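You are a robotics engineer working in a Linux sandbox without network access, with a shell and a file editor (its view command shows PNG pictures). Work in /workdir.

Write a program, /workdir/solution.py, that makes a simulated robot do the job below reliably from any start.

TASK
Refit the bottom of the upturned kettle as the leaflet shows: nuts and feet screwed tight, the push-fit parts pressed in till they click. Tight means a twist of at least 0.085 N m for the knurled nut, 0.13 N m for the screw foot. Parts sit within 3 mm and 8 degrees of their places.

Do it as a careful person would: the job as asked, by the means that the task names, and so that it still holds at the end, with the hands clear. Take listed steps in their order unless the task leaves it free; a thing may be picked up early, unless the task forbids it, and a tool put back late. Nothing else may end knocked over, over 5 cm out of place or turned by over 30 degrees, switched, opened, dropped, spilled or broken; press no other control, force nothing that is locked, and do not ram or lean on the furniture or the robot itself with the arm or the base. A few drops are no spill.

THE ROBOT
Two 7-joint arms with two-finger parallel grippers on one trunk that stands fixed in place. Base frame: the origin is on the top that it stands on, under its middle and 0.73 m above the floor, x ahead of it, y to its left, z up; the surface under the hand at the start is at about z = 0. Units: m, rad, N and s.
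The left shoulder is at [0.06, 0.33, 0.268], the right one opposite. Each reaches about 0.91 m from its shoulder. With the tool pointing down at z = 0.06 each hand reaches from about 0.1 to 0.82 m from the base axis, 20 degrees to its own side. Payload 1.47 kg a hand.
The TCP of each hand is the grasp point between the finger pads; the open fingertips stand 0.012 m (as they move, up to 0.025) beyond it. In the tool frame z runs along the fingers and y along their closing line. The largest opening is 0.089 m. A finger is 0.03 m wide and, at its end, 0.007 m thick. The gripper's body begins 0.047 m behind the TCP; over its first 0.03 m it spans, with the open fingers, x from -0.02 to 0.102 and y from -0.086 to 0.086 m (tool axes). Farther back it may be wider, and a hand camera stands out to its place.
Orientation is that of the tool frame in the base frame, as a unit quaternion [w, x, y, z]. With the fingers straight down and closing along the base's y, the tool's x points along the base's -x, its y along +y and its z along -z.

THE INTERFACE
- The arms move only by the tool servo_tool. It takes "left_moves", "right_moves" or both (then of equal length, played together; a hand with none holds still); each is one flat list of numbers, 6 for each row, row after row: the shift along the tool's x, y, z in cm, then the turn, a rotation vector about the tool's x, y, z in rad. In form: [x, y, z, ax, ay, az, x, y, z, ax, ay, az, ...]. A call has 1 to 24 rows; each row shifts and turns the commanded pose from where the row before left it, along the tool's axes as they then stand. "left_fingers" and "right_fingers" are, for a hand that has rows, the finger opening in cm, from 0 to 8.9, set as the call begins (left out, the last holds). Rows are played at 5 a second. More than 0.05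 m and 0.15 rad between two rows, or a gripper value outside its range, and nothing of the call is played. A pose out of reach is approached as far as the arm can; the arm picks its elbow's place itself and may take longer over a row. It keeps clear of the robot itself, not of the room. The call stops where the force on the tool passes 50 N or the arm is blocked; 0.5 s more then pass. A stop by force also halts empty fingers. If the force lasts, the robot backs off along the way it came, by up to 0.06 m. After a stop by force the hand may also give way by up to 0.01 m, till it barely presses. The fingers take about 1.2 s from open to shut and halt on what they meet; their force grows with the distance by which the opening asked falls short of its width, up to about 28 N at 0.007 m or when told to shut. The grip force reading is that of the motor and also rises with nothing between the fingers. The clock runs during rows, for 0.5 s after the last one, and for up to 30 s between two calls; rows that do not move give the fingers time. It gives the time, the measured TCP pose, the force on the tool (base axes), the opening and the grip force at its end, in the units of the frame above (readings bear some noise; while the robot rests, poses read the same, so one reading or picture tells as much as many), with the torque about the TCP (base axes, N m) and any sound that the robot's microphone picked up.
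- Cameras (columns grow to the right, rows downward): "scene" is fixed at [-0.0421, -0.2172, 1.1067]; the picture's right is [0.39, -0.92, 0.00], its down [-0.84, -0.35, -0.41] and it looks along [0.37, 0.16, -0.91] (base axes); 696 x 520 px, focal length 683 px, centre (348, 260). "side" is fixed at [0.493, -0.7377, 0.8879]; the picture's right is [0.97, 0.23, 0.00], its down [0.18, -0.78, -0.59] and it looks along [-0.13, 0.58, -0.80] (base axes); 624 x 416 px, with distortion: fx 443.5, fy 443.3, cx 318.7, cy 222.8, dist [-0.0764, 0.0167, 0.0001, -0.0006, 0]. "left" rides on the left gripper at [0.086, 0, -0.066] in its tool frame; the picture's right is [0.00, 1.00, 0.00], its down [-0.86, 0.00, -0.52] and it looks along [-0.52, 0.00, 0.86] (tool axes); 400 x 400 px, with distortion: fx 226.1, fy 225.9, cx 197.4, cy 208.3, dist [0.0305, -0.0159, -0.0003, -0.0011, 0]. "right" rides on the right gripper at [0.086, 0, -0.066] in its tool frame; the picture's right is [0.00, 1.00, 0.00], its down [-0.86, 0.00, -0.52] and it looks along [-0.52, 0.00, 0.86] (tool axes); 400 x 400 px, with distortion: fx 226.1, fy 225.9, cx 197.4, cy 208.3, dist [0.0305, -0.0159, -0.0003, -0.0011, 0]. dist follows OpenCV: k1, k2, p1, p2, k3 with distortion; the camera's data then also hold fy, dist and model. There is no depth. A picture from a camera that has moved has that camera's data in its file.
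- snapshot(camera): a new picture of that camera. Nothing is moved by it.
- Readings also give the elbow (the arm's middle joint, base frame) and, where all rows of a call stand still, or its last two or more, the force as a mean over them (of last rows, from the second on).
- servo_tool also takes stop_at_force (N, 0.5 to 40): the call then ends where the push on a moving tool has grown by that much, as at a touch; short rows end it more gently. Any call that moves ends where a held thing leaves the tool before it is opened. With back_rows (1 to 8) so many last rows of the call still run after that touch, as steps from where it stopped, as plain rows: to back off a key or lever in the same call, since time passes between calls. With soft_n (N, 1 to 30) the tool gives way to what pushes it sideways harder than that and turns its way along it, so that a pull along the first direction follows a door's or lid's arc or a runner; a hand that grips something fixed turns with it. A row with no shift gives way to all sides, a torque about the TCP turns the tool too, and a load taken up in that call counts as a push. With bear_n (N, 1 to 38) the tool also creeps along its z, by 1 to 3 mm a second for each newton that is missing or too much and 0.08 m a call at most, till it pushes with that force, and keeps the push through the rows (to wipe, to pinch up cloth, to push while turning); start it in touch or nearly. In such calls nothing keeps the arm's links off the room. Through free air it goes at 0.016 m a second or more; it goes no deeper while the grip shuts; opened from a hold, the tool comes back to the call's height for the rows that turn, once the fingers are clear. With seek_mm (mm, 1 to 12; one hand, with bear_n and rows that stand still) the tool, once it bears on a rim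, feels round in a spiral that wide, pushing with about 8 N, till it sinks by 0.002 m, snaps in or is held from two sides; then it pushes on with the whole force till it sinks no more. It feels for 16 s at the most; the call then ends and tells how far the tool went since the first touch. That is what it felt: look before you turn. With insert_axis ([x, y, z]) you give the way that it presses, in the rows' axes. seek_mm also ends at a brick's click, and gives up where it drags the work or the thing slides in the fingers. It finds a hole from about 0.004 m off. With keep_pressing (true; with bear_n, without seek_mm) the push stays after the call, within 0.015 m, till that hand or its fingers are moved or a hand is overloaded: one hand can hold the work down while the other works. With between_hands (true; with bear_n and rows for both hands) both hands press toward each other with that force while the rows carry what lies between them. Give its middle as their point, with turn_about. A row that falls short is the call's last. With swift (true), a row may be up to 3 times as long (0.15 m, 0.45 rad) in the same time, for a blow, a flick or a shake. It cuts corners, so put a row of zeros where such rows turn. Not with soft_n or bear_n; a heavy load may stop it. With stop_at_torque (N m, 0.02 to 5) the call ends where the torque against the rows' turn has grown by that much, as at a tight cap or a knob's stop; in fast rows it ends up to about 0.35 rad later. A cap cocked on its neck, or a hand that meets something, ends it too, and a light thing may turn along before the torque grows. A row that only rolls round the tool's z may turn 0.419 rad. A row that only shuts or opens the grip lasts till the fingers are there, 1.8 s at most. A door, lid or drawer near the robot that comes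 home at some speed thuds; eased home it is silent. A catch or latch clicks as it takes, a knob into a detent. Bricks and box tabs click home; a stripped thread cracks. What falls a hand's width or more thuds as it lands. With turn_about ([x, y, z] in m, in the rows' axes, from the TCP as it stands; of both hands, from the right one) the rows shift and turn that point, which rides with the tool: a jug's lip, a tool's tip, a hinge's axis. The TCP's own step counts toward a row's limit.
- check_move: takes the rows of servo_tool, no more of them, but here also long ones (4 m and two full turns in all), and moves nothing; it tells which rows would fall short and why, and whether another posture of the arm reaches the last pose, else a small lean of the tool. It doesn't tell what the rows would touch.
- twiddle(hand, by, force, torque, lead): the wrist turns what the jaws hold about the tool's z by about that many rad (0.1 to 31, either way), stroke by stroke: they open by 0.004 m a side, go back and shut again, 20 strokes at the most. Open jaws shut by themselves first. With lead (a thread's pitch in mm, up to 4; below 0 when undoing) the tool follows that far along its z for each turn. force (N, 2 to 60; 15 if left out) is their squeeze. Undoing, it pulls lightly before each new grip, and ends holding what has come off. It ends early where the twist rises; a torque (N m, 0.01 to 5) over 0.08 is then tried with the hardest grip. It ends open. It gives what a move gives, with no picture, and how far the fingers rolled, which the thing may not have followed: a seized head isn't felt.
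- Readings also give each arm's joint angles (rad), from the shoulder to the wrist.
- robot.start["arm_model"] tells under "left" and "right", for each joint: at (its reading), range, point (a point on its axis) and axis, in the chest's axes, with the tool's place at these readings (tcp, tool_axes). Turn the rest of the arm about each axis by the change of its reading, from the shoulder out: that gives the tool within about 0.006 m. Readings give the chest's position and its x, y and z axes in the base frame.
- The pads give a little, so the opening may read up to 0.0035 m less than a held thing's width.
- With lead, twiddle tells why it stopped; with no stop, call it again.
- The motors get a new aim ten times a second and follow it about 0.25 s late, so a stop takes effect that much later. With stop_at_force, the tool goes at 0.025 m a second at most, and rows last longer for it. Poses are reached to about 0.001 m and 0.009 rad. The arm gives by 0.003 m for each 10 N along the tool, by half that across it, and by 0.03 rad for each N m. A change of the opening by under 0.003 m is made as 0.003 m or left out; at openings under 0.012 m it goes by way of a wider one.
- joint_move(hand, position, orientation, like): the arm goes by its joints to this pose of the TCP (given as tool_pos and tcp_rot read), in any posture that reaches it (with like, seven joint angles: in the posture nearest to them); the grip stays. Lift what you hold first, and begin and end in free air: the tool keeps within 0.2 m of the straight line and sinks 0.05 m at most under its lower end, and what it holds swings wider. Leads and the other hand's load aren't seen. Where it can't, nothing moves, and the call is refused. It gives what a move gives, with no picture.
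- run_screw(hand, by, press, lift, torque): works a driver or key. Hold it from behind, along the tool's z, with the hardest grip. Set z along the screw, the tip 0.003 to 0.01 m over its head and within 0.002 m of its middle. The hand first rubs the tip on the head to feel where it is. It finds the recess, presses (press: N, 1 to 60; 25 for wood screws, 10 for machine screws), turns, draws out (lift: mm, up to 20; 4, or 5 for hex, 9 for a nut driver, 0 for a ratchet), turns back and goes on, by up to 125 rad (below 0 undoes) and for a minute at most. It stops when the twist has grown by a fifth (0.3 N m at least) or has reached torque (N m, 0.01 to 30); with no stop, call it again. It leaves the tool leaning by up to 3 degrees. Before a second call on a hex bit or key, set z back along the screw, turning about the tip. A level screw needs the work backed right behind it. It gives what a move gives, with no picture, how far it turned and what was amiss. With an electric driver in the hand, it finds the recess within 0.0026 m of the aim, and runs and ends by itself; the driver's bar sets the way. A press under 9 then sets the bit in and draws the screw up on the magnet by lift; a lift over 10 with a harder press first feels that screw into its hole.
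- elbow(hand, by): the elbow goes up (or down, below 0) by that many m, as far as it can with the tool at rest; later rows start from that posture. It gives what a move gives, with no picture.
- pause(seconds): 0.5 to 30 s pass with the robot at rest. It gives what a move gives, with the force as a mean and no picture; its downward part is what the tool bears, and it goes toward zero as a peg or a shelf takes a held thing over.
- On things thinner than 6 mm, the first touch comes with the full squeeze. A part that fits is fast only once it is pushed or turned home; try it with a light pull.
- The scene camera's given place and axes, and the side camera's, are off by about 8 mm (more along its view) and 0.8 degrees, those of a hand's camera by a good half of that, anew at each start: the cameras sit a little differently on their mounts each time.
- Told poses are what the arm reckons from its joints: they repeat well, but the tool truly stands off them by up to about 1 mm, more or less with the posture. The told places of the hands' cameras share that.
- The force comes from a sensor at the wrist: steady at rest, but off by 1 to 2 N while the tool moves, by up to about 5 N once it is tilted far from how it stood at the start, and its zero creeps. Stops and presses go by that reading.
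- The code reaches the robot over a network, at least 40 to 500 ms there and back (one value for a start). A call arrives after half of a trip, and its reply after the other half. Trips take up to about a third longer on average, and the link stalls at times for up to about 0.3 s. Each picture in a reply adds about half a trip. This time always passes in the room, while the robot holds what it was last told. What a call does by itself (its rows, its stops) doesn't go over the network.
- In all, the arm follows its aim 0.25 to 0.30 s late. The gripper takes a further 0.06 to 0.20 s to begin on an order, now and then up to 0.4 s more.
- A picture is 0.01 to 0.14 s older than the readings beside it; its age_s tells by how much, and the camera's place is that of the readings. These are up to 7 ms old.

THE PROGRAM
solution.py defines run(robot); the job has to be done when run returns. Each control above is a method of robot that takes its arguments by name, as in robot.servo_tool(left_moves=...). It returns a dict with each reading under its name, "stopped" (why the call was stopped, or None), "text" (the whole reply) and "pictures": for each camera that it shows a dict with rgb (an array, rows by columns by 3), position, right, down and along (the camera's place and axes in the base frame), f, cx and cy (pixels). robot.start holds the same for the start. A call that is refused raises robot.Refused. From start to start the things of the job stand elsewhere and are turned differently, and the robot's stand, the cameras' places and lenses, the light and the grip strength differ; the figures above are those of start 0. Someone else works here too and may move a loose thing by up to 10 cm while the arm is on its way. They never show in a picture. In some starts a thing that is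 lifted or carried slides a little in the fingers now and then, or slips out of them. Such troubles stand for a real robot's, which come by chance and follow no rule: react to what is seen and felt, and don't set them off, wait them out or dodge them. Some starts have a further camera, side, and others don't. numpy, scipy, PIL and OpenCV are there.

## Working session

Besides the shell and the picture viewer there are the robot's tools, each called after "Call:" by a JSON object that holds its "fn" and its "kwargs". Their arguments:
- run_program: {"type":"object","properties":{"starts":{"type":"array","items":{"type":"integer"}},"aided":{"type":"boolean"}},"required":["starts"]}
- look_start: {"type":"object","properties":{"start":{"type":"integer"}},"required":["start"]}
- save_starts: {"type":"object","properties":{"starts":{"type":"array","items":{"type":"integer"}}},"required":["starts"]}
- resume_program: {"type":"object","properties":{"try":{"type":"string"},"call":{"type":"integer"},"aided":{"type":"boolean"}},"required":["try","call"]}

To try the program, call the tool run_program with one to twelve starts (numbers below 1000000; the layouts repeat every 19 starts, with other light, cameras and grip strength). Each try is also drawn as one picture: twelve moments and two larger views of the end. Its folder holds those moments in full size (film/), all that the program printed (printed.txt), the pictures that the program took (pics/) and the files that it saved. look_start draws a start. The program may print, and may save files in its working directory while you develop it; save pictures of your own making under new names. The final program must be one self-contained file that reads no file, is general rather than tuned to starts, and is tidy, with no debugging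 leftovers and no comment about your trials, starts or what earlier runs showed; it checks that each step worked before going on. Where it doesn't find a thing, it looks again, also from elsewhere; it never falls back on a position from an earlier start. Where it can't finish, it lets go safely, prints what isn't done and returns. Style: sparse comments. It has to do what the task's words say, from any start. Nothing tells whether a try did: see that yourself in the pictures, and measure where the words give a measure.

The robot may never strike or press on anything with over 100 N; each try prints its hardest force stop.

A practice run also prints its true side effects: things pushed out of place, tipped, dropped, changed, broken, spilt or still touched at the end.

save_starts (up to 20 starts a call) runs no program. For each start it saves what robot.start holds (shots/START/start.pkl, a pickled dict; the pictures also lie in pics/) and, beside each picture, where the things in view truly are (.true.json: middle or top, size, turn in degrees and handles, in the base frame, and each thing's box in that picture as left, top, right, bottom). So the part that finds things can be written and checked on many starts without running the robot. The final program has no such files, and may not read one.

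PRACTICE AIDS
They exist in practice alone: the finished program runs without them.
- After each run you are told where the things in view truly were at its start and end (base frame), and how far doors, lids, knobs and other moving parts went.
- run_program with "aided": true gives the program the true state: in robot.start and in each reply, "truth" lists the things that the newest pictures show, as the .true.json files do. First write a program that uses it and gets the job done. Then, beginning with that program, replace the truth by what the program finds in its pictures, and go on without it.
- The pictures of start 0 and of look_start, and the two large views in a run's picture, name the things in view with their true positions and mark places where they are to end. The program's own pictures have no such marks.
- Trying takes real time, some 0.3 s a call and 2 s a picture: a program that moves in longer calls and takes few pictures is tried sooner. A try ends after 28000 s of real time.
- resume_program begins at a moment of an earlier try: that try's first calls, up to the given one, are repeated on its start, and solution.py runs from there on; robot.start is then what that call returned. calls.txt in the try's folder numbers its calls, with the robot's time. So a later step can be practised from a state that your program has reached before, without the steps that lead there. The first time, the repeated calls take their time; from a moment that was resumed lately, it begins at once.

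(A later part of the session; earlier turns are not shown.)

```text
start 10: the program ran to its end; ended at 228 s after 134 calls; force stops 0; side effects: none; picture: runs/032_start10/film.png
truly, at the start (base frame, m): thermal cut-out middle [0.407, 0.191, 0.007], turned 53.0 degrees; kettle control middle [0.458, 0.259, 0.015], turned 9.0 degrees; ceramic spacer middle [0.435, 0.353, 0.007], turned -60.0 degrees; ceramic spacer middle [0.383, 0.296, 0.007], turned 120.0 degrees; steam pipe middle [0.27, 0.197, 0.013], turned -86.0 degrees; coupler seal middle [0.612, -0.025, 0.006], turned -147.0 degrees; bottom cover middle [0.413, -0.368, 0.022], turned -109.0 degrees; knurled nut middle [0.545, 0.319, 0.006], turned 152.0 degrees; knurled nut middle [0.517, 0.257, 0.006], turned 81.0 degrees; red link middle [0.502, 0.152, 0.006], turned 67.0 degrees; blue link middle [0.4, 0.401, 0.006], turned 2.0 degrees; pilot light middle [0.451, 0.141, 0.006], turned 140.0 degrees; switch arm middle [0.216, -0.027, 0.005], turned -12.0 degrees; switch paddle middle [0.171, 0.085, 0.006], turned 45.0 degrees; screw foot middle [0.415, -0.183, 0.007], turned 147.0 degrees; screw foot middle [0.64, 0.027, 0.007], turned -134.0 degrees
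truly, at the end (base frame, m): thermal cut-out middle [0.407, 0.191, 0.007], turned 53.0 degrees; kettle control middle [0.458, 0.259, 0.015], turned 9.0 degrees; ceramic spacer middle [0.435, 0.353, 0.007], turned -60.0 degrees; ceramic spacer middle [0.383, 0.296, 0.007], turned 120.0 degrees; steam pipe middle [0.27, 0.197, 0.013], turned -86.0 degrees; coupler seal middle [0.612, -0.025, 0.006], turned -147.0 degrees; bottom cover middle [0.413, -0.368, 0.022], turned -109.0 degrees; knurled nut middle [0.545, 0.319, 0.006], turned 152.0 degrees; knurled nut middle [0.517, 0.257, 0.006], turned 81.0 degrees; red link middle [0.502, 0.152, 0.006], turned 67.0 degrees; blue link middle [0.4, 0.401, 0.006], turned 2.0 degrees; pilot light middle [0.451, 0.141, 0.006], turned 140.0 degrees; switch arm middle [0.216, -0.027, 0.005], turned -12.0 degrees; switch paddle middle [0.171, 0.085, 0.006], turned 45.0 degrees; screw foot middle [0.415, -0.183, 0.007], turned 147.0 degrees; screw foot middle [0.64, 0.027, 0.007], turned -134.0 degrees
.05 -6.13] [-0.33  0.29  0.16] [454.89  29.92 154.7 ] -89.6 0.63
  [v007 right sim 44 real 63 cpu 10]
CAL right 270 [456.1  25.2 151. ] -90.3 0.62
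  [v008 right sim 52 real 71 cpu 11]
CAL right 90 [453.2  32.4 149.3] -90.2 0.78
  [v009 right sim 57 real 79 cpu 12]
CAL right 180 [449.9  28.2 151.4] -90.1 0.58
  [v010 right sim 64 real 91 cpu 13]
CAL right 0 [458.3  31.5 148.1] -90.2 0.64
LENS right [-1.1  -2.64 -5.4 ] [-0.1  -0.12  0.48] [454.62  29.99 154.7 ] -90.67 0.65
WALLS [(0.7, array([0.831, 0.355]), np.float64(-0.1)), (0.62, array([0.369, 0.644]), np.float64(90.4)), (0.11, array([0.382, 0.099]), np.float64(-84.6))]
SURVEY right 365 left 1275 98
  [v011 right sim 74 real 112 cpu 19]
SURVEY right 254 left 929 97
  [v012 right sim 82 real 118 cpu 19]
SURVEY right 214 left 690 96
  [v013 right sim 88 real 123 cpu 19]
SURVEY right 194 left 475 95
  [v014 right sim 92 real 126 cpu 19]
SURVEY right 94 left 296 94
  [v015 right sim 101 real 133 cpu 19]
SURVEY left 93 left 205 93
  [v016 left sim 108 real 139 cpu 19]
SURVEY left 32 left 116 92
  [v017 left sim 116 real 146 cpu 19]
SURVEY left 39 left 97 91
  [v018 left sim 122 real 152 cpu 19]
SURVEY right 25 left 65 90
  [v019 right sim 128 real 158 cpu 20]
SURVEY right 16 left 44 89
  [v020 right sim 133 real 162 cpu 20]
SURVEY right 14 left 44 88
  [v021 right sim 140 real 168 cpu 20]
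SURVEY right 13 left 43 87
  [v022 right sim 143 real 172 cpu 20]
SURVEY right 13 left 38 86
  [v023 right sim 149 real 177 cpu 20]
SURVEY right 12 left 38 85
  [v024 right sim 152 real 180 cpu 20]
SURVEY right 13 left 37 84
  [v025 right sim 156 real 184 cpu 20]
SURVEY right 11 left 37 83
THINGS 16
  [v026 left sim 166 real 193 cpu 21]
  [v027 left sim 168 real 196 cpu 21]
  [v028 left sim 172 real 200 cpu 21]
  [v029 left sim 176 real 204 cpu 21]
  [v030 left sim 180 real 208 cpu 22]
  [v031 left sim 182 real 211 cpu 22]
  [v032 right sim 195 real 222 cpu 22]
  [v033 right sim 198 real 227 cpu 22]
NO HOVER {'name': 'red link', 'centre': [0.502, 0.152, 0.006], 'size': [0.014, 0.012, 0.023], 'yaw': 67.0, 'tilt': 90, 'foot_top_z': [0.0, 0.012]}
NO HOVER {'name': 'pilot light', 'centre': [0.451, 0.141, 0.006], 'size': [0.012, 0.012, 0.024], 'yaw': 140.0, 'tilt': 91, 'foot_top_z': [-0.002, 0.014]}
  [v034 right sim 202 real 232 cpu 23]
  [v035 right sim 208 real 238 cpu 24]
  [v036 right sim 215 real 244 cpu 24]
  [v037 right sim 220 real 249 cpu 24]
  [v038 right sim 224 real 253 cpu 25]
  [v039 right sim 228 real 257 cpu 25]

start 12: the program ran to its end; ended at 222 s after 129 calls; force stops 0; side effects: none; picture: runs/032_start12/film.png
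truly, at the start (base frame, m): thermal cut-out middle [0.315, -0.139, 0.007], turned -117.0 degrees; kettle control middle [0.508, 0.16, 0.015], turned 108.0 degrees; ceramic spacer middle [0.334, -0.197, 0.007], turned -112.0 degrees; ceramic spacer middle [0.655, -0.045, 0.007], turned -161.0 degrees; steam pipe middle [0.527, 0.226, 0.013], turned 148.0 degrees; coupler seal middle [0.506, -0.307, 0.006], turned -95.0 degrees; bottom cover middle [0.631, -0.155, 0.022], turned -92.0 degrees; knurled nut middle [0.474, 0.041, 0.006], turned -73.0 degrees; knurled nut middle [0.211, -0.055, 0.006], turned -60.0 degrees; red link middle [0.172, -0.184, 0.006], turned -133.0 degrees; blue link middle [0.273, 0.054, 0.006], turned -58.0 degrees; pilot light middle [0.384, 0.053, 0.006], turned -69.0 degrees; switch arm middle [0.435, 0.275, 0.005], turned -57.0 degrees; switch paddle middle [0.296, -0.233, 0.006], turned 171.0 degrees; screw foot middle [0.252, -0.316, 0.007], turned 10.0 degrees; screw foot middle [0.285, -0.03, 0.007], turned -112.0 degrees
truly, at the end (base frame, m): thermal cut-out middle [0.315, -0.139, 0.007], turned -117.0 degrees; kettle control middle [0.508, 0.16, 0.015], turned 108.0 degrees; ceramic spacer middle [0.334, -0.197, 0.007], turned -112.0 degrees; ceramic spacer middle [0.655, -0.045, 0.007], turned -161.0 degrees; steam pipe middle [0.527, 0.226, 0.013], turned 148.0 degrees; coupler seal middle [0.506, -0.307, 0.006], turned -95.0 degrees; bottom cover middle [0.643, -0.227, 0.022], turned -90.0 degrees; knurled nut middle [0.474, 0.041, 0.006], turned -73.0 degrees; knurled nut middle [0.211, -0.055, 0.006], turned -60.0 degrees; red link middle [0.172, -0.184, 0.006], turned -133.0 degrees; blue link middle [0.273,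 0.054, 0.006], turned -58.0 degrees; pilot light middle [0.384, 0.053, 0.006], turned -69.0 degrees; switch arm middle [0.435, 0.275, 0.005], turned -57.0 degrees; switch paddle middle [0.296, -0.233, 0.006], turned 171.0 degrees; screw foot middle [0.252, -0.316, 0.007], turned 10.0 degrees; screw foot middle [0.285, -0.03, 0.007], turned -112.0 degrees
0.1)), (0.52, array([0.359, 0.538]), np.float64(90.9)), (0.16, array([ 0.379, -0.242]), np.float64(-87.6))]
  [v003 left sim 16 real 32 cpu 5]
CAL left 60 [464.3 -64.  146. ] -89.9 0.58
  [v004 left sim 24 real 40 cpu 6]
CAL left 210 [449.1 -67.8 141.7] -89.8 0.77
  [v005 left sim 28 real 47 cpu 7]
CAL left 300 [455.9 -81.1 146.2] -89.9 0.63
  [v006 left sim 34 real 58 cpu 8]
CAL left 150 [451.4 -62.  141. ] -89.8 0.7
LENS left [  3.9   -4.62 -12.83] [-0.2   0.33  0.51] [455.07 -70.05 154.7 ] -90.3 0.66
  [v007 right sim 42 real 71 cpu 10]
CAL right 270 [457.4 -71.3 159.3] -90.5 0.63
  [v008 right sim 50 real 83 cpu 11]
CAL right 90 [453.8 -68.4 159. ] -90.5 0.78
  [v009 right sim 55 real 93 cpu 12]
CAL right 180 [455.6 -72.7 159.8] -90.5 0.56
  [v010 right sim 62 real 102 cpu 13]
CAL right 0 [456.3 -68.8 157.6] -90.6 0.62
LENS right [-0.81 -3.42  4.28] [-0.29 -0.31  0.31] [455.5  -71.02 154.7 ] -90.87 0.64
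WALLS [(0.64, array([0.838, 0.26 ]), np.float64(-0.9)), (0.6, array([0.363, 0.548]), np.float64(89.6)), (0.16, array([ 0.369, -0.067]), np.float64(-92.9))]
SURVEY left 395 left 1239 98
  [v011 left sim 76 real 127 cpu 20]
SURVEY left 228 left 861 97
  [v012 left sim 83 real 133 cpu 20]
SURVEY right 284 left 658 96
  [v013 right sim 90 real 139 cpu 20]
SURVEY right 201 left 385 95
  [v014 right sim 94 real 143 cpu 20]
SURVEY right 76 left 202 94
  [v015 right sim 100 real 149 cpu 20]
SURVEY right 37 left 136 93
  [v016 right sim 106 real 154 cpu 20]
SURVEY right 29 left 100 92
  [v017 right sim 111 real 159 cpu 20]
SURVEY right 21 left 91 91
  [v018 right sim 116 real 163 cpu 20]
SURVEY right 20 left 71 90
  [v019 right sim 120 real 168 cpu 21]
SURVEY right 14 left 64 89
  [v020 right sim 127 real 175 cpu 21]
SURVEY right 11 left 59 88
THINGS 16
  [v021 left sim 136 real 183 cpu 21]
  [v022 left sim 139 real 186 cpu 21]
  [v023 left sim 142 real 190 cpu 22]
  [v024 left sim 148 real 195 cpu 22]
  [v025 left sim 155 real 201 cpu 22]
NO HOVER {'name': 'knurled nut', 'centre': [0.474, 0.041, 0.006], 'size': [0.014, 0.014, 0.011], 'yaw': -73.0, 'tilt': 0, 'foot_top_z': [0.0, 0.011]}
  [v026 left sim 160 real 207 cpu 23]
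  [v027 left sim 166 real 213 cpu 23]
  [v028 left sim 171 real 219 cpu 24]
  [v029 left sim 176 real 223 cpu 24]
  [v030 right sim 186 real 232 cpu 24]
  [v031 left sim 194 real 240 cpu 25]
  [v032 left sim 199 real 245 cpu 25]
  [v033 left sim 203 real 249 cpu 25]
  [v034 right sim 212 real 257 cpu 26]
  [v035 left sim 222 real 265 cpu 26]

start 14: the program ran to its end; ended at 260 s after 131 calls; force stops 0; side effects: none; picture: runs/032_start14/film.png
truly, at the start (base frame, m): thermal cut-out middle [0.542, 0.242, 0.007], turned 29.0 degrees; kettle control middle [0.415, 0.12, 0.015], turned 57.0 degrees; ceramic spacer middle [0.548, -0.078, 0.007], turned -73.0 degrees; ceramic spacer middle [0.6, -0.188, 0.007], turned -110.0 degrees; steam pipe middle [0.345, 0.166, 0.013], turned -102.0 degrees; coupler seal middle [0.214, -0.042, 0.006], turned -25.0 degrees; bottom cover middle [0.283, -0.444, 0.022], turned 151.0 degrees; knurled nut middle [0.451, 0.272, 0.006], turned -164.0 degrees; knurled nut middle [0.343, 0.315, 0.006], turned 43.0 degrees; red link middle [0.514, 0.121, 0.006], turned -45.0 degrees; blue link middle [0.228, 0.367, 0.006], turned 13.0 degrees; pilot light middle [0.401, 0.056, 0.006], turned -38.0 degrees; switch arm middle [0.392, -0.277, 0.005], turned -32.0 degrees; switch paddle middle [0.191, 0.034, 0.006], turned 159.0 degrees; screw foot middle [0.262, -0.102, 0.007], turned -175.0 degrees; screw foot middle [0.529, -0.032, 0.007], turned 27.0 degrees
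truly, at the end (base frame, m): thermal cut-out middle [0.542, 0.242, 0.007], turned 29.0 degrees; kettle control middle [0.415, 0.12, 0.015], turned 57.0 degrees; steam pipe middle [0.345, 0.166, 0.013], turned -102.0 degrees; coupler seal middle [0.214, -0.042, 0.006], turned -25.0 degrees; bottom cover middle [0.283, -0.444, 0.022], turned 151.0 degrees; knurled nut middle [0.451, 0.272, 0.006], turned -164.0 degrees; knurled nut middle [0.343, 0.315, 0.006], turned 43.0 degrees; red link middle [0.514, 0.121, 0.006], turned -45.0 degrees; blue link middle [0.228, 0.367, 0.006], turned 13.0 degrees; pilot light middle [0.401, 0.056, 0.006], turned -38.0 degrees; switch arm middle [0.392, -0.277, 0.005], turned -32.0 degrees; switch paddle middle [0.191, 0.034, 0.006], turned 159.0 degrees; screw foot middle [0.262, -0.102, 0.007], turned -175.0 degrees; screw foot middle [0.529, -0.032, 0.007], turned 27.0 degrees; screw foot middle [0.178, -0.272, 0.007], turned 80.0 degrees; vent cap middle [0.548, -0.248, 0.007], turned 25.0 degrees
u 9]
CAL left 120 [400.5 -65.9 139.9] -90.1 0.72
LENS left [ -0.76  -2.63 -14.  ] [-0.17 -0.05 -0.2 ] [404.32 -70.4  154.7 ] -89.95 0.67
  [v007 right sim 54 real 73 cpu 10]
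CAL right 270 [405.  -70.  156.1] -89.7 0.67
  [v008 right sim 64 real 83 cpu 12]
CAL right 90 [405.  -70.  156.5] -89.8 0.78
  [v009 right sim 70 real 90 cpu 13]
CAL right 180 [405.7 -70.6 156. ] -89.8 0.6
  [v010 right sim 77 real 99 cpu 14]
CAL right 0 [404.3 -69.9 153.9] -89.8 0.66
LENS right [ 1.31 -1.89  2.  ] [-0.52 -0.44  0.05] [404.98 -70.44 154.7 ] -89.93 0.68
WALLS [(0.66, array([0.781, 0.202]), np.float64(0.1)), (0.66, array([0.334, 0.546]), np.float64(89.6)), (0.09, array([ 0.325, -0.076]), np.float64(-94.9))]
SURVEY left 356 left 1207 89
  [v011 left sim 91 real 126 cpu 20]
SURVEY left 226 left 878 88
  [v012 left sim 100 real 134 cpu 20]
SURVEY right 283 left 680 87
  [v013 right sim 109 real 141 cpu 20]
SURVEY right 156 left 413 86
  [v014 right sim 116 real 148 cpu 20]
SURVEY right 101 left 267 85
  [v015 right sim 125 real 155 cpu 20]
SURVEY right 38 left 169 84
  [v016 right sim 133 real 162 cpu 20]
SURVEY right 40 left 127 83
  [v017 right sim 136 real 165 cpu 21]
SURVEY right 23 left 91 82
  [v018 right sim 141 real 170 cpu 21]
SURVEY right 19 left 76 81
  [v019 right sim 150 real 177 cpu 21]
SURVEY right 20 left 63 80
  [v020 right sim 155 real 181 cpu 21]
SURVEY right 14 left 46 79
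  [v021 right sim 164 real 189 cpu 21]
SURVEY right 11 left 44 78
THINGS 18
  [v022 right sim 174 real 198 cpu 21]
  [v023 right sim 178 real 202 cpu 22]
  [v024 right sim 182 real 207 cpu 22]
  [v025 left sim 194 real 218 cpu 22]
  [v026 left sim 198 real 222 cpu 22]
  [v027 left sim 203 real 227 cpu 23]
  [v028 left sim 207 real 231 cpu 23]
NO HOVER {'name': 'pilot light', 'centre': [0.401, 0.056, 0.006], 'size': [0.012, 0.012, 0.024], 'yaw': -38.0, 'tilt': 91, 'foot_top_z': [0.0, 0.012]}
  [v029 left sim 213 real 237 cpu 23]
NO HOVER {'name': 'screw foot', 'centre': [0.529, -0.032, 0.007], 'size': [0.019, 0.019, 0.014], 'yaw': 27.0, 'tilt': 0, 'foot_top_z': [0.0, 0.015]}
  [v030 left sim 218 real 242 cpu 24]
  [v031 left sim 226 real 250 cpu 25]
  [v032 left sim 236 real 260 cpu 26]
  [v033 right sim 246 real 268 cpu 26]
  [v034 right sim 251 real 272 cpu 26]
NO HOVER {'name': 'screw foot', 'centre': [0.178, -0.272, 0.007], 'size': [0.019, 0.019, 0.014], 'yaw': 80.0, 'tilt': 0, 'foot_top_z': [0.0, 0.015]}
  [v035 right sim 256 real 277 cpu 27]
  [v036 right sim 260 real 281 cpu 27]

start 15: the program ran to its end; ended at 241 s after 140 calls; force stops 0; side effects: none; picture: runs/032_start15/film.png
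truly, at the start (base frame, m): thermal cut-out middle [0.542, 0.269, 0.007], turned 100.0 degrees; kettle control middle [0.489, 0.092, 0.015], turned 110.0 degrees; ceramic spacer middle [0.354, 0.355, 0.007], turned -163.0 degrees; ceramic spacer middle [0.589, -0.178, 0.007], turned -105.0 degrees; steam pipe middle [0.386, 0.386, 0.013], turned -156.0 degrees; coupler seal middle [0.203, -0.276, 0.006], turned -75.0 degrees; bottom cover middle [0.477, -0.369, 0.022], turned 62.0 degrees; knurled nut middle [0.573, -0.097, 0.006], turned -89.0 degrees; knurled nut middle [0.304, 0.253, 0.006], turned 142.0 degrees; red link middle [0.227, 0.019, 0.006], turned 4.0 degrees; blue link middle [0.556, 0.159, 0.006], turned 111.0 degrees; pilot light middle [0.311, -0.1, 0.006], turned -20.0 degrees; switch arm middle [0.152, 0.075, 0.005], turned -148.0 degrees; switch paddle middle [0.566, 0.064, 0.006], turned -126.0 degrees; screw foot middle [0.259, -0.278, 0.007], turned -152.0 degrees; screw foot middle [0.633, -0.198, 0.007], turned -107.0 degrees
truly, at the end (base frame, m): thermal cut-out middle [0.542, 0.269, 0.007], turned 100.0 degrees; kettle control middle [0.489, 0.092, 0.015], turned 110.0 degrees; ceramic spacer middle [0.589, -0.178, 0.007], turned -105.0 degrees; steam pipe middle [0.386, 0.386, 0.013], turned -156.0 degrees; coupler seal middle [0.203, -0.276, 0.006], turned -75.0 degrees; bottom cover middle [0.477, -0.369, 0.022], turned 62.0 degrees; knurled nut middle [0.573, -0.097, 0.006], turned -89.0 degrees; red link middle [0.227, 0.019, 0.006], turned 4.0 degrees; blue link middle [0.556, 0.159, 0.006], turned 111.0 degrees; pilot light middle [0.311, -0.1, 0.006], turned -20.0 degrees; switch arm middle [0.152, 0.075, 0.005],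 turned -148.0 degrees; switch paddle middle [0.566, 0.064, 0.006], turned -126.0 degrees; screw foot middle [0.259, -0.278, 0.007], turned -152.0 degrees; screw foot middle [0.633, -0.198, 0.007], turned -107.0 degrees; screw foot middle [0.212, -0.122, 0.007], turned -118.0 degrees; vent cap middle [0.335, -0.256, 0.007], turned -121.0 degrees
.62
  [v004 left sim 30 real 41 cpu 6]
CAL left 210 [451.9 -74.  155.6] -90.2 0.79
  [v005 left sim 37 real 51 cpu 8]
CAL left 120 [453.7 -69.1 157.6] -90.1 0.66
  [v006 left sim 43 real 60 cpu 9]
CAL left 270 [455.7 -75.3 156.2] -90.2 0.71
LENS left [ 0.02 -4.32  0.95] [-0.07 -0.06  0.33] [455.34 -71.7  154.7 ] -90.51 0.68
  [v007 right sim 51 real 70 cpu 10]
CAL right 270 [456.9 -67.2 159.8] -90.1 0.71
  [v008 right sim 59 real 80 cpu 11]
CAL right 90 [455.  -70.  160.3] -90.2 0.83
  [v009 right sim 65 real 91 cpu 13]
CAL right 180 [458.9 -71.2 159.3] -90.2 0.64
  [v010 right sim 72 real 102 cpu 14]
CAL right 0 [454.5 -69.2 157.9] -90.2 0.66
LENS right [-0.44 -0.64  5.78] [-0.19 -0.17 -0.32] [455.96 -70.16 154.7 ] -89.88 0.71
WALLS [(0.55, array([0.837, 0.237]), np.float64(0.0)), (0.7, array([0.382, 0.544]), np.float64(89.5)), (0.13, array([ 0.382, -0.296]), np.float64(-89.0))]
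SURVEY left 323 left 1244 111
  [v011 left sim 85 real 132 cpu 21]
SURVEY left 316 left 928 110
  [v012 left sim 91 real 138 cpu 21]
SURVEY left 224 left 621 109
  [v013 left sim 97 real 143 cpu 21]
SURVEY right 137 left 404 108
  [v014 right sim 104 real 150 cpu 21]
SURVEY right 100 left 271 107
  [v015 right sim 110 real 155 cpu 21]
SURVEY left 52 left 186 106
  [v016 left sim 119 real 163 cpu 21]
SURVEY left 24 left 137 105
  [v017 left sim 123 real 167 cpu 21]
SURVEY left 16 left 117 104
  [v018 left sim 127 real 171 cpu 21]
SURVEY left 16 left 107 103
  [v019 left sim 135 real 178 cpu 21]
SURVEY left 16 left 97 102
SURVEY right 21 left 97 101
  [v020 right sim 143 real 187 cpu 23]
SURVEY right 16 left 86 100
  [v021 right sim 151 real 194 cpu 23]
SURVEY right 11 left 73 99
THINGS 18
  [v022 left sim 160 real 202 cpu 23]
  [v023 left sim 162 real 206 cpu 23]
  [v024 left sim 166 real 210 cpu 24]
  [v025 right sim 176 real 219 cpu 24]
  [v026 right sim 179 real 223 cpu 24]
  [v027 right sim 183 real 228 cpu 25]
  [v028 right sim 187 real 231 cpu 25]
  [v029 right sim 190 real 235 cpu 25]
  [v030 right sim 194 real 239 cpu 25]
NO HOVER {'name': 'knurled nut', 'centre': [0.573, -0.097, 0.006], 'size': [0.014, 0.014, 0.011], 'yaw': -89.0, 'tilt': 0, 'foot_top_z': [0.0, 0.011]}
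  [v031 right sim 197 real 243 cpu 26]
  [v032 left sim 206 real 252 cpu 26]
  [v033 right sim 214 real 260 cpu 26]
  [v034 right sim 217 real 263 cpu 27]
  [v035 right sim 221 real 267 cpu 27]
  [v036 left sim 229 real 275 cpu 27]
  [v037 left sim 232 real 277 cpu 27]
  [v038 right sim 240 real 284 cpu 28]

start 16: the program ran to its end; ended at 265 s after 148 calls; force stops 0; side effects: none; picture: runs/032_start16/film.png
truly, at the start (base frame, m): thermal cut-out middle [0.633, -0.035, 0.007], turned -3.0 degrees; kettle control middle [0.51, 0.182, 0.015], turned 2.0 degrees; ceramic spacer middle [0.601, -0.204, 0.007], turned 136.0 degrees; ceramic spacer middle [0.337, 0.384, 0.007], turned 79.0 degrees; steam pipe middle [0.241, 0.124, 0.013], turned -115.0 degrees; coupler seal middle [0.204, -0.326, 0.006], turned -67.0 degrees; bottom cover middle [0.5, -0.36, 0.022], turned 19.0 degrees; knurled nut middle [0.586, 0.009, 0.006], turned 171.0 degrees; knurled nut middle [0.442, 0.187, 0.006], turned -133.0 degrees; red link middle [0.316, -0.137, 0.006], turned -67.0 degrees; blue link middle [0.177, 0.035, 0.006], turned 32.0 degrees; pilot light middle [0.215, -0.072, 0.006], turned 96.0 degrees; switch arm middle [0.524, 0.079, 0.005], turned 49.0 degrees; switch paddle middle [0.294, -0.079, 0.006], turned -143.0 degrees; screw foot middle [0.319, 0.036, 0.007], turned -34.0 degrees; screw foot middle [0.291, -0.039, 0.007], turned 7.0 degrees
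truly, at the end (base frame, m): thermal cut-out middle [0.687, -0.009, 0.007], turned -3.0 degrees; ceramic spacer middle [0.601, -0.204, 0.007], turned 136.0 degrees; steam pipe middle [0.241, 0.124, 0.013], turned -115.0 degrees; coupler seal middle [0.204, -0.326, 0.006], turned -67.0 degrees; bottom cover middle [0.5, -0.36, 0.022], turned 19.0 degrees; knurled nut middle [0.586, 0.009, 0.006], turned 171.0 degrees; red link middle [0.316, -0.137, 0.006], turned -67.0 degrees; blue link middle [0.177, 0.035, 0.006], turned 32.0 degrees; pilot light middle [0.215, -0.072, 0.006], turned 96.0 degrees; switch arm middle [0.524, 0.079, 0.005], turned 49.0 degrees; switch paddle middle [0.294, -0.079, 0.006], turned -143.0 degrees; screw foot middle [0.319, 0.036, 0.007], turned -34.0 degrees; screw foot middle [0.291, -0.039, 0.007], turned 7.0 degrees; screw foot middle [0.353, -0.204, 0.007], turned -137.0 degrees; vent cap middle [0.349, -0.299, 0.007], turned 132.0 degrees; kettle body middle [0.455, -0.092, 0.106], turned -90.0 degrees
-94.9))]
  [v003 left sim 18 real 22 cpu 5]
CAL left 60 [450.9 -69.3 152.6] -89.5 0.68
  [v004 left sim 27 real 33 cpu 6]
CAL left 210 [458.7 -72.5 153. ] -89.4 0.81
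  [v005 left sim 32 real 44 cpu 7]
CAL left 300 [457.9 -66.8 152.8] -89.4 0.72
  [v006 left sim 38 real 51 cpu 8]
CAL left 150 [454.6 -74.1 152.2] -89.3 0.76
LENS left [-4.49  2.36 -1.28] [0.07 0.16 0.04] [454.97 -70.05 154.7 ] -89.47 0.72
  [v007 right sim 45 real 59 cpu 10]
CAL right 270 [455.2 -67.9 147.6] -89.9 0.65
  [v008 right sim 53 real 70 cpu 11]
CAL right 90 [454.9 -74.8 150.5] -89.8 0.78
  [v009 right sim 59 real 79 cpu 12]
CAL right 180 [457.1 -70.1 147.7] -89.9 0.55
  [v010 right sim 66 real 90 cpu 13]
CAL right 0 [451.1 -70.1 146. ] -89.8 0.63
LENS right [-0.98  3.55 -4.47] [-0.51  0.26  0.13] [455.09 -69.85 154.7 ] -89.92 0.66
WALLS [(0.67, array([0.834, 0.286]), np.float64(0.1)), (0.55, array([0.365, 0.548]), np.float64(90.1)), (0.06, array([ 0.35 , -0.052]), np.float64(-89.4))]
SURVEY right 340 left 1221 99
  [v011 right sim 77 real 119 cpu 19]
SURVEY right 309 left 897 98
  [v012 right sim 84 real 125 cpu 19]
SURVEY right 220 left 620 97
  [v013 right sim 91 real 131 cpu 19]
SURVEY right 152 left 417 96
  [v014 right sim 96 real 137 cpu 19]
SURVEY right 118 left 280 95
  [v015 right sim 101 real 141 cpu 19]
SURVEY right 56 left 194 94
  [v016 right sim 108 real 147 cpu 19]
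SURVEY right 44 left 148 93
  [v017 right sim 116 real 154 cpu 20]
SURVEY right 37 left 123 92
  [v018 right sim 124 real 162 cpu 20]
SURVEY right 18 left 89 91
  [v019 right sim 133 real 170 cpu 20]
SURVEY right 16 left 84 90
  [v020 right sim 141 real 176 cpu 20]
SURVEY right 14 left 76 89
  [v021 right sim 146 real 181 cpu 20]
SURVEY right 12 left 72 88
  [v022 right sim 153 real 188 cpu 20]
SURVEY right 10 left 64 87
THINGS 18
  [v023 left sim 162 real 196 cpu 20]
  [v024 left sim 166 real 201 cpu 21]
  [v025 left sim 171 real 205 cpu 21]
  [v026 left sim 176 real 210 cpu 21]
  [v027 left sim 182 real 216 cpu 22]
  [v028 left sim 188 real 222 cpu 22]
  [v029 left sim 192 real 226 cpu 22]
  [v030 left sim 200 real 234 cpu 23]
  [v031 left sim 203 real 238 cpu 23]
  [v032 left sim 210 real 245 cpu 24]
  [v033 left sim 214 real 250 cpu 24]
  [v034 left sim 218 real 255 cpu 24]
  [v035 left sim 227 real 262 cpu 25]
  [v036 right sim 237 real 270 cpu 25]
  [v037 right sim 243 real 277 cpu 26]
  [v038 right sim 246 real 280 cpu 26]
  [v039 left sim 255 real 288 cpu 26]
  [v040 right sim 265 real 297 cpu 26]

start 17: the program ran to its end; ended at 201 s after 124 calls; force stops 0; side effects: none; picture: runs/032_start17/film.png
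truly, at the start (base frame, m): thermal cut-out middle [0.334, 0.282, 0.007], turned 59.0 degrees; kettle control middle [0.48, 0.2, 0.015], turned -73.0 degrees; ceramic spacer middle [0.279, -0.011, 0.007], turned 40.0 degrees; ceramic spacer middle [0.37, 0.074, 0.007], turned -6.0 degrees; steam pipe middle [0.406, 0.111, 0.013], turned -140.0 degrees; coupler seal middle [0.186, 0.031, 0.006], turned -148.0 degrees; bottom cover middle [0.564, -0.362, 0.022], turned -110.0 degrees; knurled nut middle [0.234, 0.14, 0.006], turned -69.0 degrees; knurled nut middle [0.47, 0.04, 0.006], turned 95.0 degrees; red link middle [0.238, -0.055, 0.006], turned -29.0 degrees; blue link middle [0.33, 0.08, 0.011], turned -164.0 degrees; pilot light middle [0.524, -0.032, 0.006], turned 10.0 degrees; switch arm middle [0.241, 0.067, 0.005], turned -83.0 degrees; switch paddle middle [0.172, -0.33, 0.006], turned 84.0 degrees; screw foot middle [0.28, -0.323, 0.007], turned 15.0 degrees; screw foot middle [0.333, -0.378, 0.007], turned 116.0 degrees
truly, at the end (base frame, m): thermal cut-out middle [0.334, 0.282, 0.007], turned 59.0 degrees; kettle control middle [0.48, 0.2, 0.015], turned -73.0 degrees; ceramic spacer middle [0.279, -0.011, 0.007], turned 40.0 degrees; ceramic spacer middle [0.37, 0.074, 0.007], turned -6.0 degrees; steam pipe middle [0.406, 0.111, 0.013], turned -140.0 degrees; coupler seal middle [0.186, 0.031, 0.006], turned -148.0 degrees; bottom cover middle [0.564, -0.362, 0.022], turned -110.0 degrees; knurled nut middle [0.234, 0.14, 0.006], turned -69.0 degrees; knurled nut middle [0.47, 0.04, 0.006], turned 95.0 degrees; red link middle [0.238, -0.055, 0.006], turned -29.0 degrees; blue link middle [0.33, 0.08, 0.011], turned -164.0 degrees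; pilot light middle [0.524, -0.032, 0.006], turned 10.0 degrees; switch arm middle [0.241, 0.067, 0.005], turned -83.0 degrees; switch paddle middle [0.172, -0.33, 0.006], turned 84.0 degrees; screw foot middle [0.28, -0.323, 0.007], turned 15.0 degrees; screw foot middle [0.333, -0.378, 0.007], turned 116.0 degrees
772, 0.107]), np.float64(2.4)), (0.66, array([0.344, 0.494]), np.float64(90.4)), (0.12, array([ 0.336, -0.258]), np.float64(-93.1))]
  [v003 left sim 17 real 31 cpu 5]
CAL left 30 [ 404.5 -124.3  160.6] -89.4 0.65
  [v004 left sim 25 real 40 cpu 7]
CAL left 210 [ 402.5 -119.1  161.1] -89.3 0.79
  [v005 left sim 33 real 50 cpu 8]
CAL left 120 [ 408.4 -121.5  160.4] -89.4 0.68
  [v006 left sim 39 real 59 cpu 9]
CAL left 300 [ 402.1 -121.8  161. ] -89.5 0.73
LENS left [ 2.37 -1.41  6.29] [-0.07  0.15  0.85] [ 404.84 -120.89  154.7 ] -90.17 0.72
  [v007 right sim 49 real 73 cpu 11]
CAL right 270 [ 413.1 -124.6  158. ] -89.8 0.68
  [v008 right sim 57 real 84 cpu 12]
CAL right 90 [ 396.6 -115.   154.8] -90.0 0.78
  [v009 right sim 63 real 95 cpu 13]
CAL right 180 [ 400.7 -128.9  157.6] -90.0 0.64
  [v010 right sim 70 real 103 cpu 14]
CAL right 0 [ 408.9 -111.9  154. ] -89.8 0.68
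LENS right [-7.24 -7.67  0.9 ] [-0.8  -0.35 -0.09] [ 404.82 -120.51  154.7 ] -89.89 0.7
WALLS [(0.57, array([0.785, 0.106]), np.float64(0.3)), (0.64, array([0.341, 0.492]), np.float64(89.8)), (0.15, array([ 0.318, -0.3  ]), np.float64(-87.7))]
SURVEY right 273 left 1013 102
  [v011 right sim 80 real 125 cpu 20]
SURVEY right 248 left 755 101
  [v012 right sim 84 real 129 cpu 20]
SURVEY right 186 left 516 100
  [v013 right sim 90 real 134 cpu 20]
SURVEY right 118 left 370 99
  [v014 right sim 94 real 138 cpu 21]
SURVEY right 80 left 255 98
  [v015 right sim 99 real 144 cpu 21]
SURVEY right 75 left 176 97
  [v016 right sim 105 real 150 cpu 21]
SURVEY right 44 left 105 96
  [v017 right sim 111 real 155 cpu 21]
SURVEY right 27 left 61 95
  [v018 right sim 115 real 159 cpu 21]
SURVEY left 15 left 34 94
  [v019 left sim 120 real 164 cpu 21]
SURVEY left 5 left 24 93
THINGS 16
  [v020 right sim 130 real 173 cpu 21]
  [v021 right sim 134 real 177 cpu 22]
  [v022 right sim 137 real 181 cpu 22]
  [v023 right sim 141 real 185 cpu 22]
  [v024 right sim 146 real 190 cpu 23]
  [v025 right sim 150 real 194 cpu 23]
  [v026 right sim 152 real 197 cpu 23]
  [v027 right sim 157 real 202 cpu 24]
  [v028 right sim 161 real 206 cpu 24]
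  [v029 right sim 165 real 210 cpu 24]
  [v030 right sim 172 real 217 cpu 25]
  [v031 right sim 178 real 222 cpu 25]
  [v032 left sim 189 real 233 cpu 25]
NO HOVER {'name': 'switch paddle', 'centre': [0.172, -0.33, 0.006], 'size': [0.02, 0.02, 0.012], 'yaw': 84.0, 'tilt': 0, 'foot_top_z': [0.0, 0.012]}
  [v033 right sim 197 real 241 cpu 26]
  [v034 right sim 200 real 243 cpu 26]

start 18: the program ran to its end; ended at 244 s after 142 calls; force stops 0; side effects: none; picture: runs/032_start18/film.png
truly, at the start (base frame, m): thermal cut-out middle [0.406, 0.147, 0.007], turned 56.0 degrees; kettle control middle [0.392, 0.22, 0.015], turned -77.0 degrees; ceramic spacer middle [0.082, -0.04, 0.007], turned -27.0 degrees; ceramic spacer middle [0.446, 0.288, 0.007], turned 104.0 degrees; steam pipe middle [0.474, 0.234, 0.013], turned -63.0 degrees; coupler seal middle [0.148, -0.107, 0.006], turned 155.0 degrees; bottom cover middle [0.462, -0.34, 0.022], turned 4.0 degrees; knurled nut middle [0.203, 0.267, 0.006], turned 80.0 degrees; knurled nut middle [0.398, 0.068, 0.006], turned -70.0 degrees; red link middle [0.312, 0.291, 0.006], turned 41.0 degrees; blue link middle [0.271, 0.401, 0.006], turned -22.0 degrees; pilot light middle [0.22, 0.028, 0.006], turned 120.0 degrees; switch arm middle [0.508, -0.071, 0.005], turned -123.0 degrees; switch paddle middle [0.209, -0.171, 0.006], turned 30.0 degrees; screw foot middle [0.307, -0.417, 0.007], turned 1.0 degrees; screw foot middle [0.247, -0.264, 0.007], turned 55.0 degrees
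truly, at the end (base frame, m): thermal cut-out middle [0.406, 0.147, 0.007], turned 56.0 degrees; kettle control middle [0.392, 0.22, 0.015], turned -77.0 degrees; ceramic spacer middle [0.082, -0.04, 0.007], turned -27.0 degrees; ceramic spacer middle [0.446, 0.288, 0.007], turned 104.0 degrees; steam pipe middle [0.474, 0.234, 0.013], turned -63.0 degrees; coupler seal middle [0.148, -0.107, 0.006], turned 155.0 degrees; bottom cover middle [0.462, -0.34, 0.022], turned 4.0 degrees; red link middle [0.312, 0.291, 0.006], turned 41.0 degrees; blue link middle [0.271, 0.401, 0.006], turned -22.0 degrees; pilot light middle [0.22, 0.028, 0.006], turned 120.0 degrees; switch arm middle [0.508, -0.071, 0.005], turned -123.0 degrees; switch paddle middle [0.209, -0.171, 0.006], turned 30.0 degrees; screw foot middle [0.307, -0.417, 0.007], turned 1.0 degrees; screw foot middle [0.247, -0.264, 0.007], turned 55.0 degrees; screw foot middle [0.294, -0.295, 0.007], turned 97.0 degrees; vent cap middle [0.163, -0.262, 0.007], turned 75.0 degrees
0.73
  [v005 left sim 35 real 52 cpu 8]
CAL left 330 [355.4 -69.3 158.4] -89.6 0.5
  [v006 left sim 41 real 59 cpu 9]
CAL left 120 [357.3 -70.5 158. ] -89.7 0.7
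LENS left [-0.84 -1.91  4.07] [-0.39  0.33  0.94] [356.46 -69.98 154.7 ] -90.6 0.61
  [v007 right sim 48 real 67 cpu 10]
CAL right 270 [352.  -65.  157.3] -89.9 0.74
  [v008 right sim 56 real 78 cpu 11]
CAL right 90 [359.  -74.2 159.8] -89.9 0.84
  [v009 right sim 62 real 87 cpu 12]
CAL right 180 [361.  -67.3 157.3] -89.8 0.67
  [v010 right sim 69 real 96 cpu 13]
CAL right 0 [350.9 -73.9 157.3] -89.8 0.71
LENS right [4.15 4.07 5.05] [ 0.18 -0.24  0.57] [355.42 -70.67 154.7 ] -90.46 0.73
WALLS [(0.62, array([0.742, 0.229]), np.float64(-0.9)), (0.53, array([0.282, 0.546]), np.float64(89.1)), (0.17, array([ 0.269, -0.274]), np.float64(-86.9))]
SURVEY left 307 left 1042 104
  [v011 left sim 81 real 125 cpu 19]
SURVEY left 191 left 754 103
  [v012 left sim 86 real 130 cpu 20]
SURVEY left 202 left 574 102
  [v013 left sim 90 real 134 cpu 20]
SURVEY right 151 left 407 101
  [v014 right sim 99 real 141 cpu 20]
SURVEY right 104 left 259 100
  [v015 right sim 105 real 147 cpu 20]
SURVEY right 43 left 166 99
  [v016 right sim 114 real 155 cpu 20]
SURVEY right 28 left 129 98
  [v017 right sim 121 real 161 cpu 20]
SURVEY right 19 left 103 97
  [v018 right sim 127 real 167 cpu 20]
SURVEY right 14 left 99 96
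  [v019 right sim 132 real 171 cpu 20]
SURVEY right 13 left 86 95
  [v020 right sim 136 real 176 cpu 21]
SURVEY right 12 left 84 94
  [v021 right sim 141 real 181 cpu 21]
SURVEY right 11 left 76 93
THINGS 18
  [v022 left sim 151 real 190 cpu 21]
  [v023 right sim 162 real 199 cpu 21]
  [v024 left sim 170 real 207 cpu 22]
  [v025 right sim 180 real 216 cpu 22]
  [v026 right sim 184 real 220 cpu 22]
  [v027 right sim 188 real 225 cpu 22]
  [v028 right sim 193 real 229 cpu 23]
  [v029 right sim 200 real 236 cpu 23]
  [v030 right sim 205 real 242 cpu 23]
NO HOVER {'name': 'ceramic spacer', 'centre': [0.082, -0.04, 0.007], 'size': [0.012, 0.012, 0.014], 'yaw': -27.0, 'tilt': 0, 'foot_top_z': [0.0, 0.014]}
  [v031 right sim 210 real 248 cpu 24]
  [v032 left sim 218 real 256 cpu 24]
  [v033 left sim 222 real 259 cpu 25]
NO HOVER {'name': 'vent cap', 'centre': [0.163, -0.262, 0.007], 'size': [0.016, 0.016, 0.013], 'yaw': 75.0, 'tilt': 0, 'foot_top_z': [0.0, 0.013]}
  [v034 left sim 226 real 263 cpu 25]
  [v035 left sim 231 real 267 cpu 25]
  [v036 right sim 239 real 275 cpu 26]
  [v037 right sim 244 real 280 cpu 26]
```

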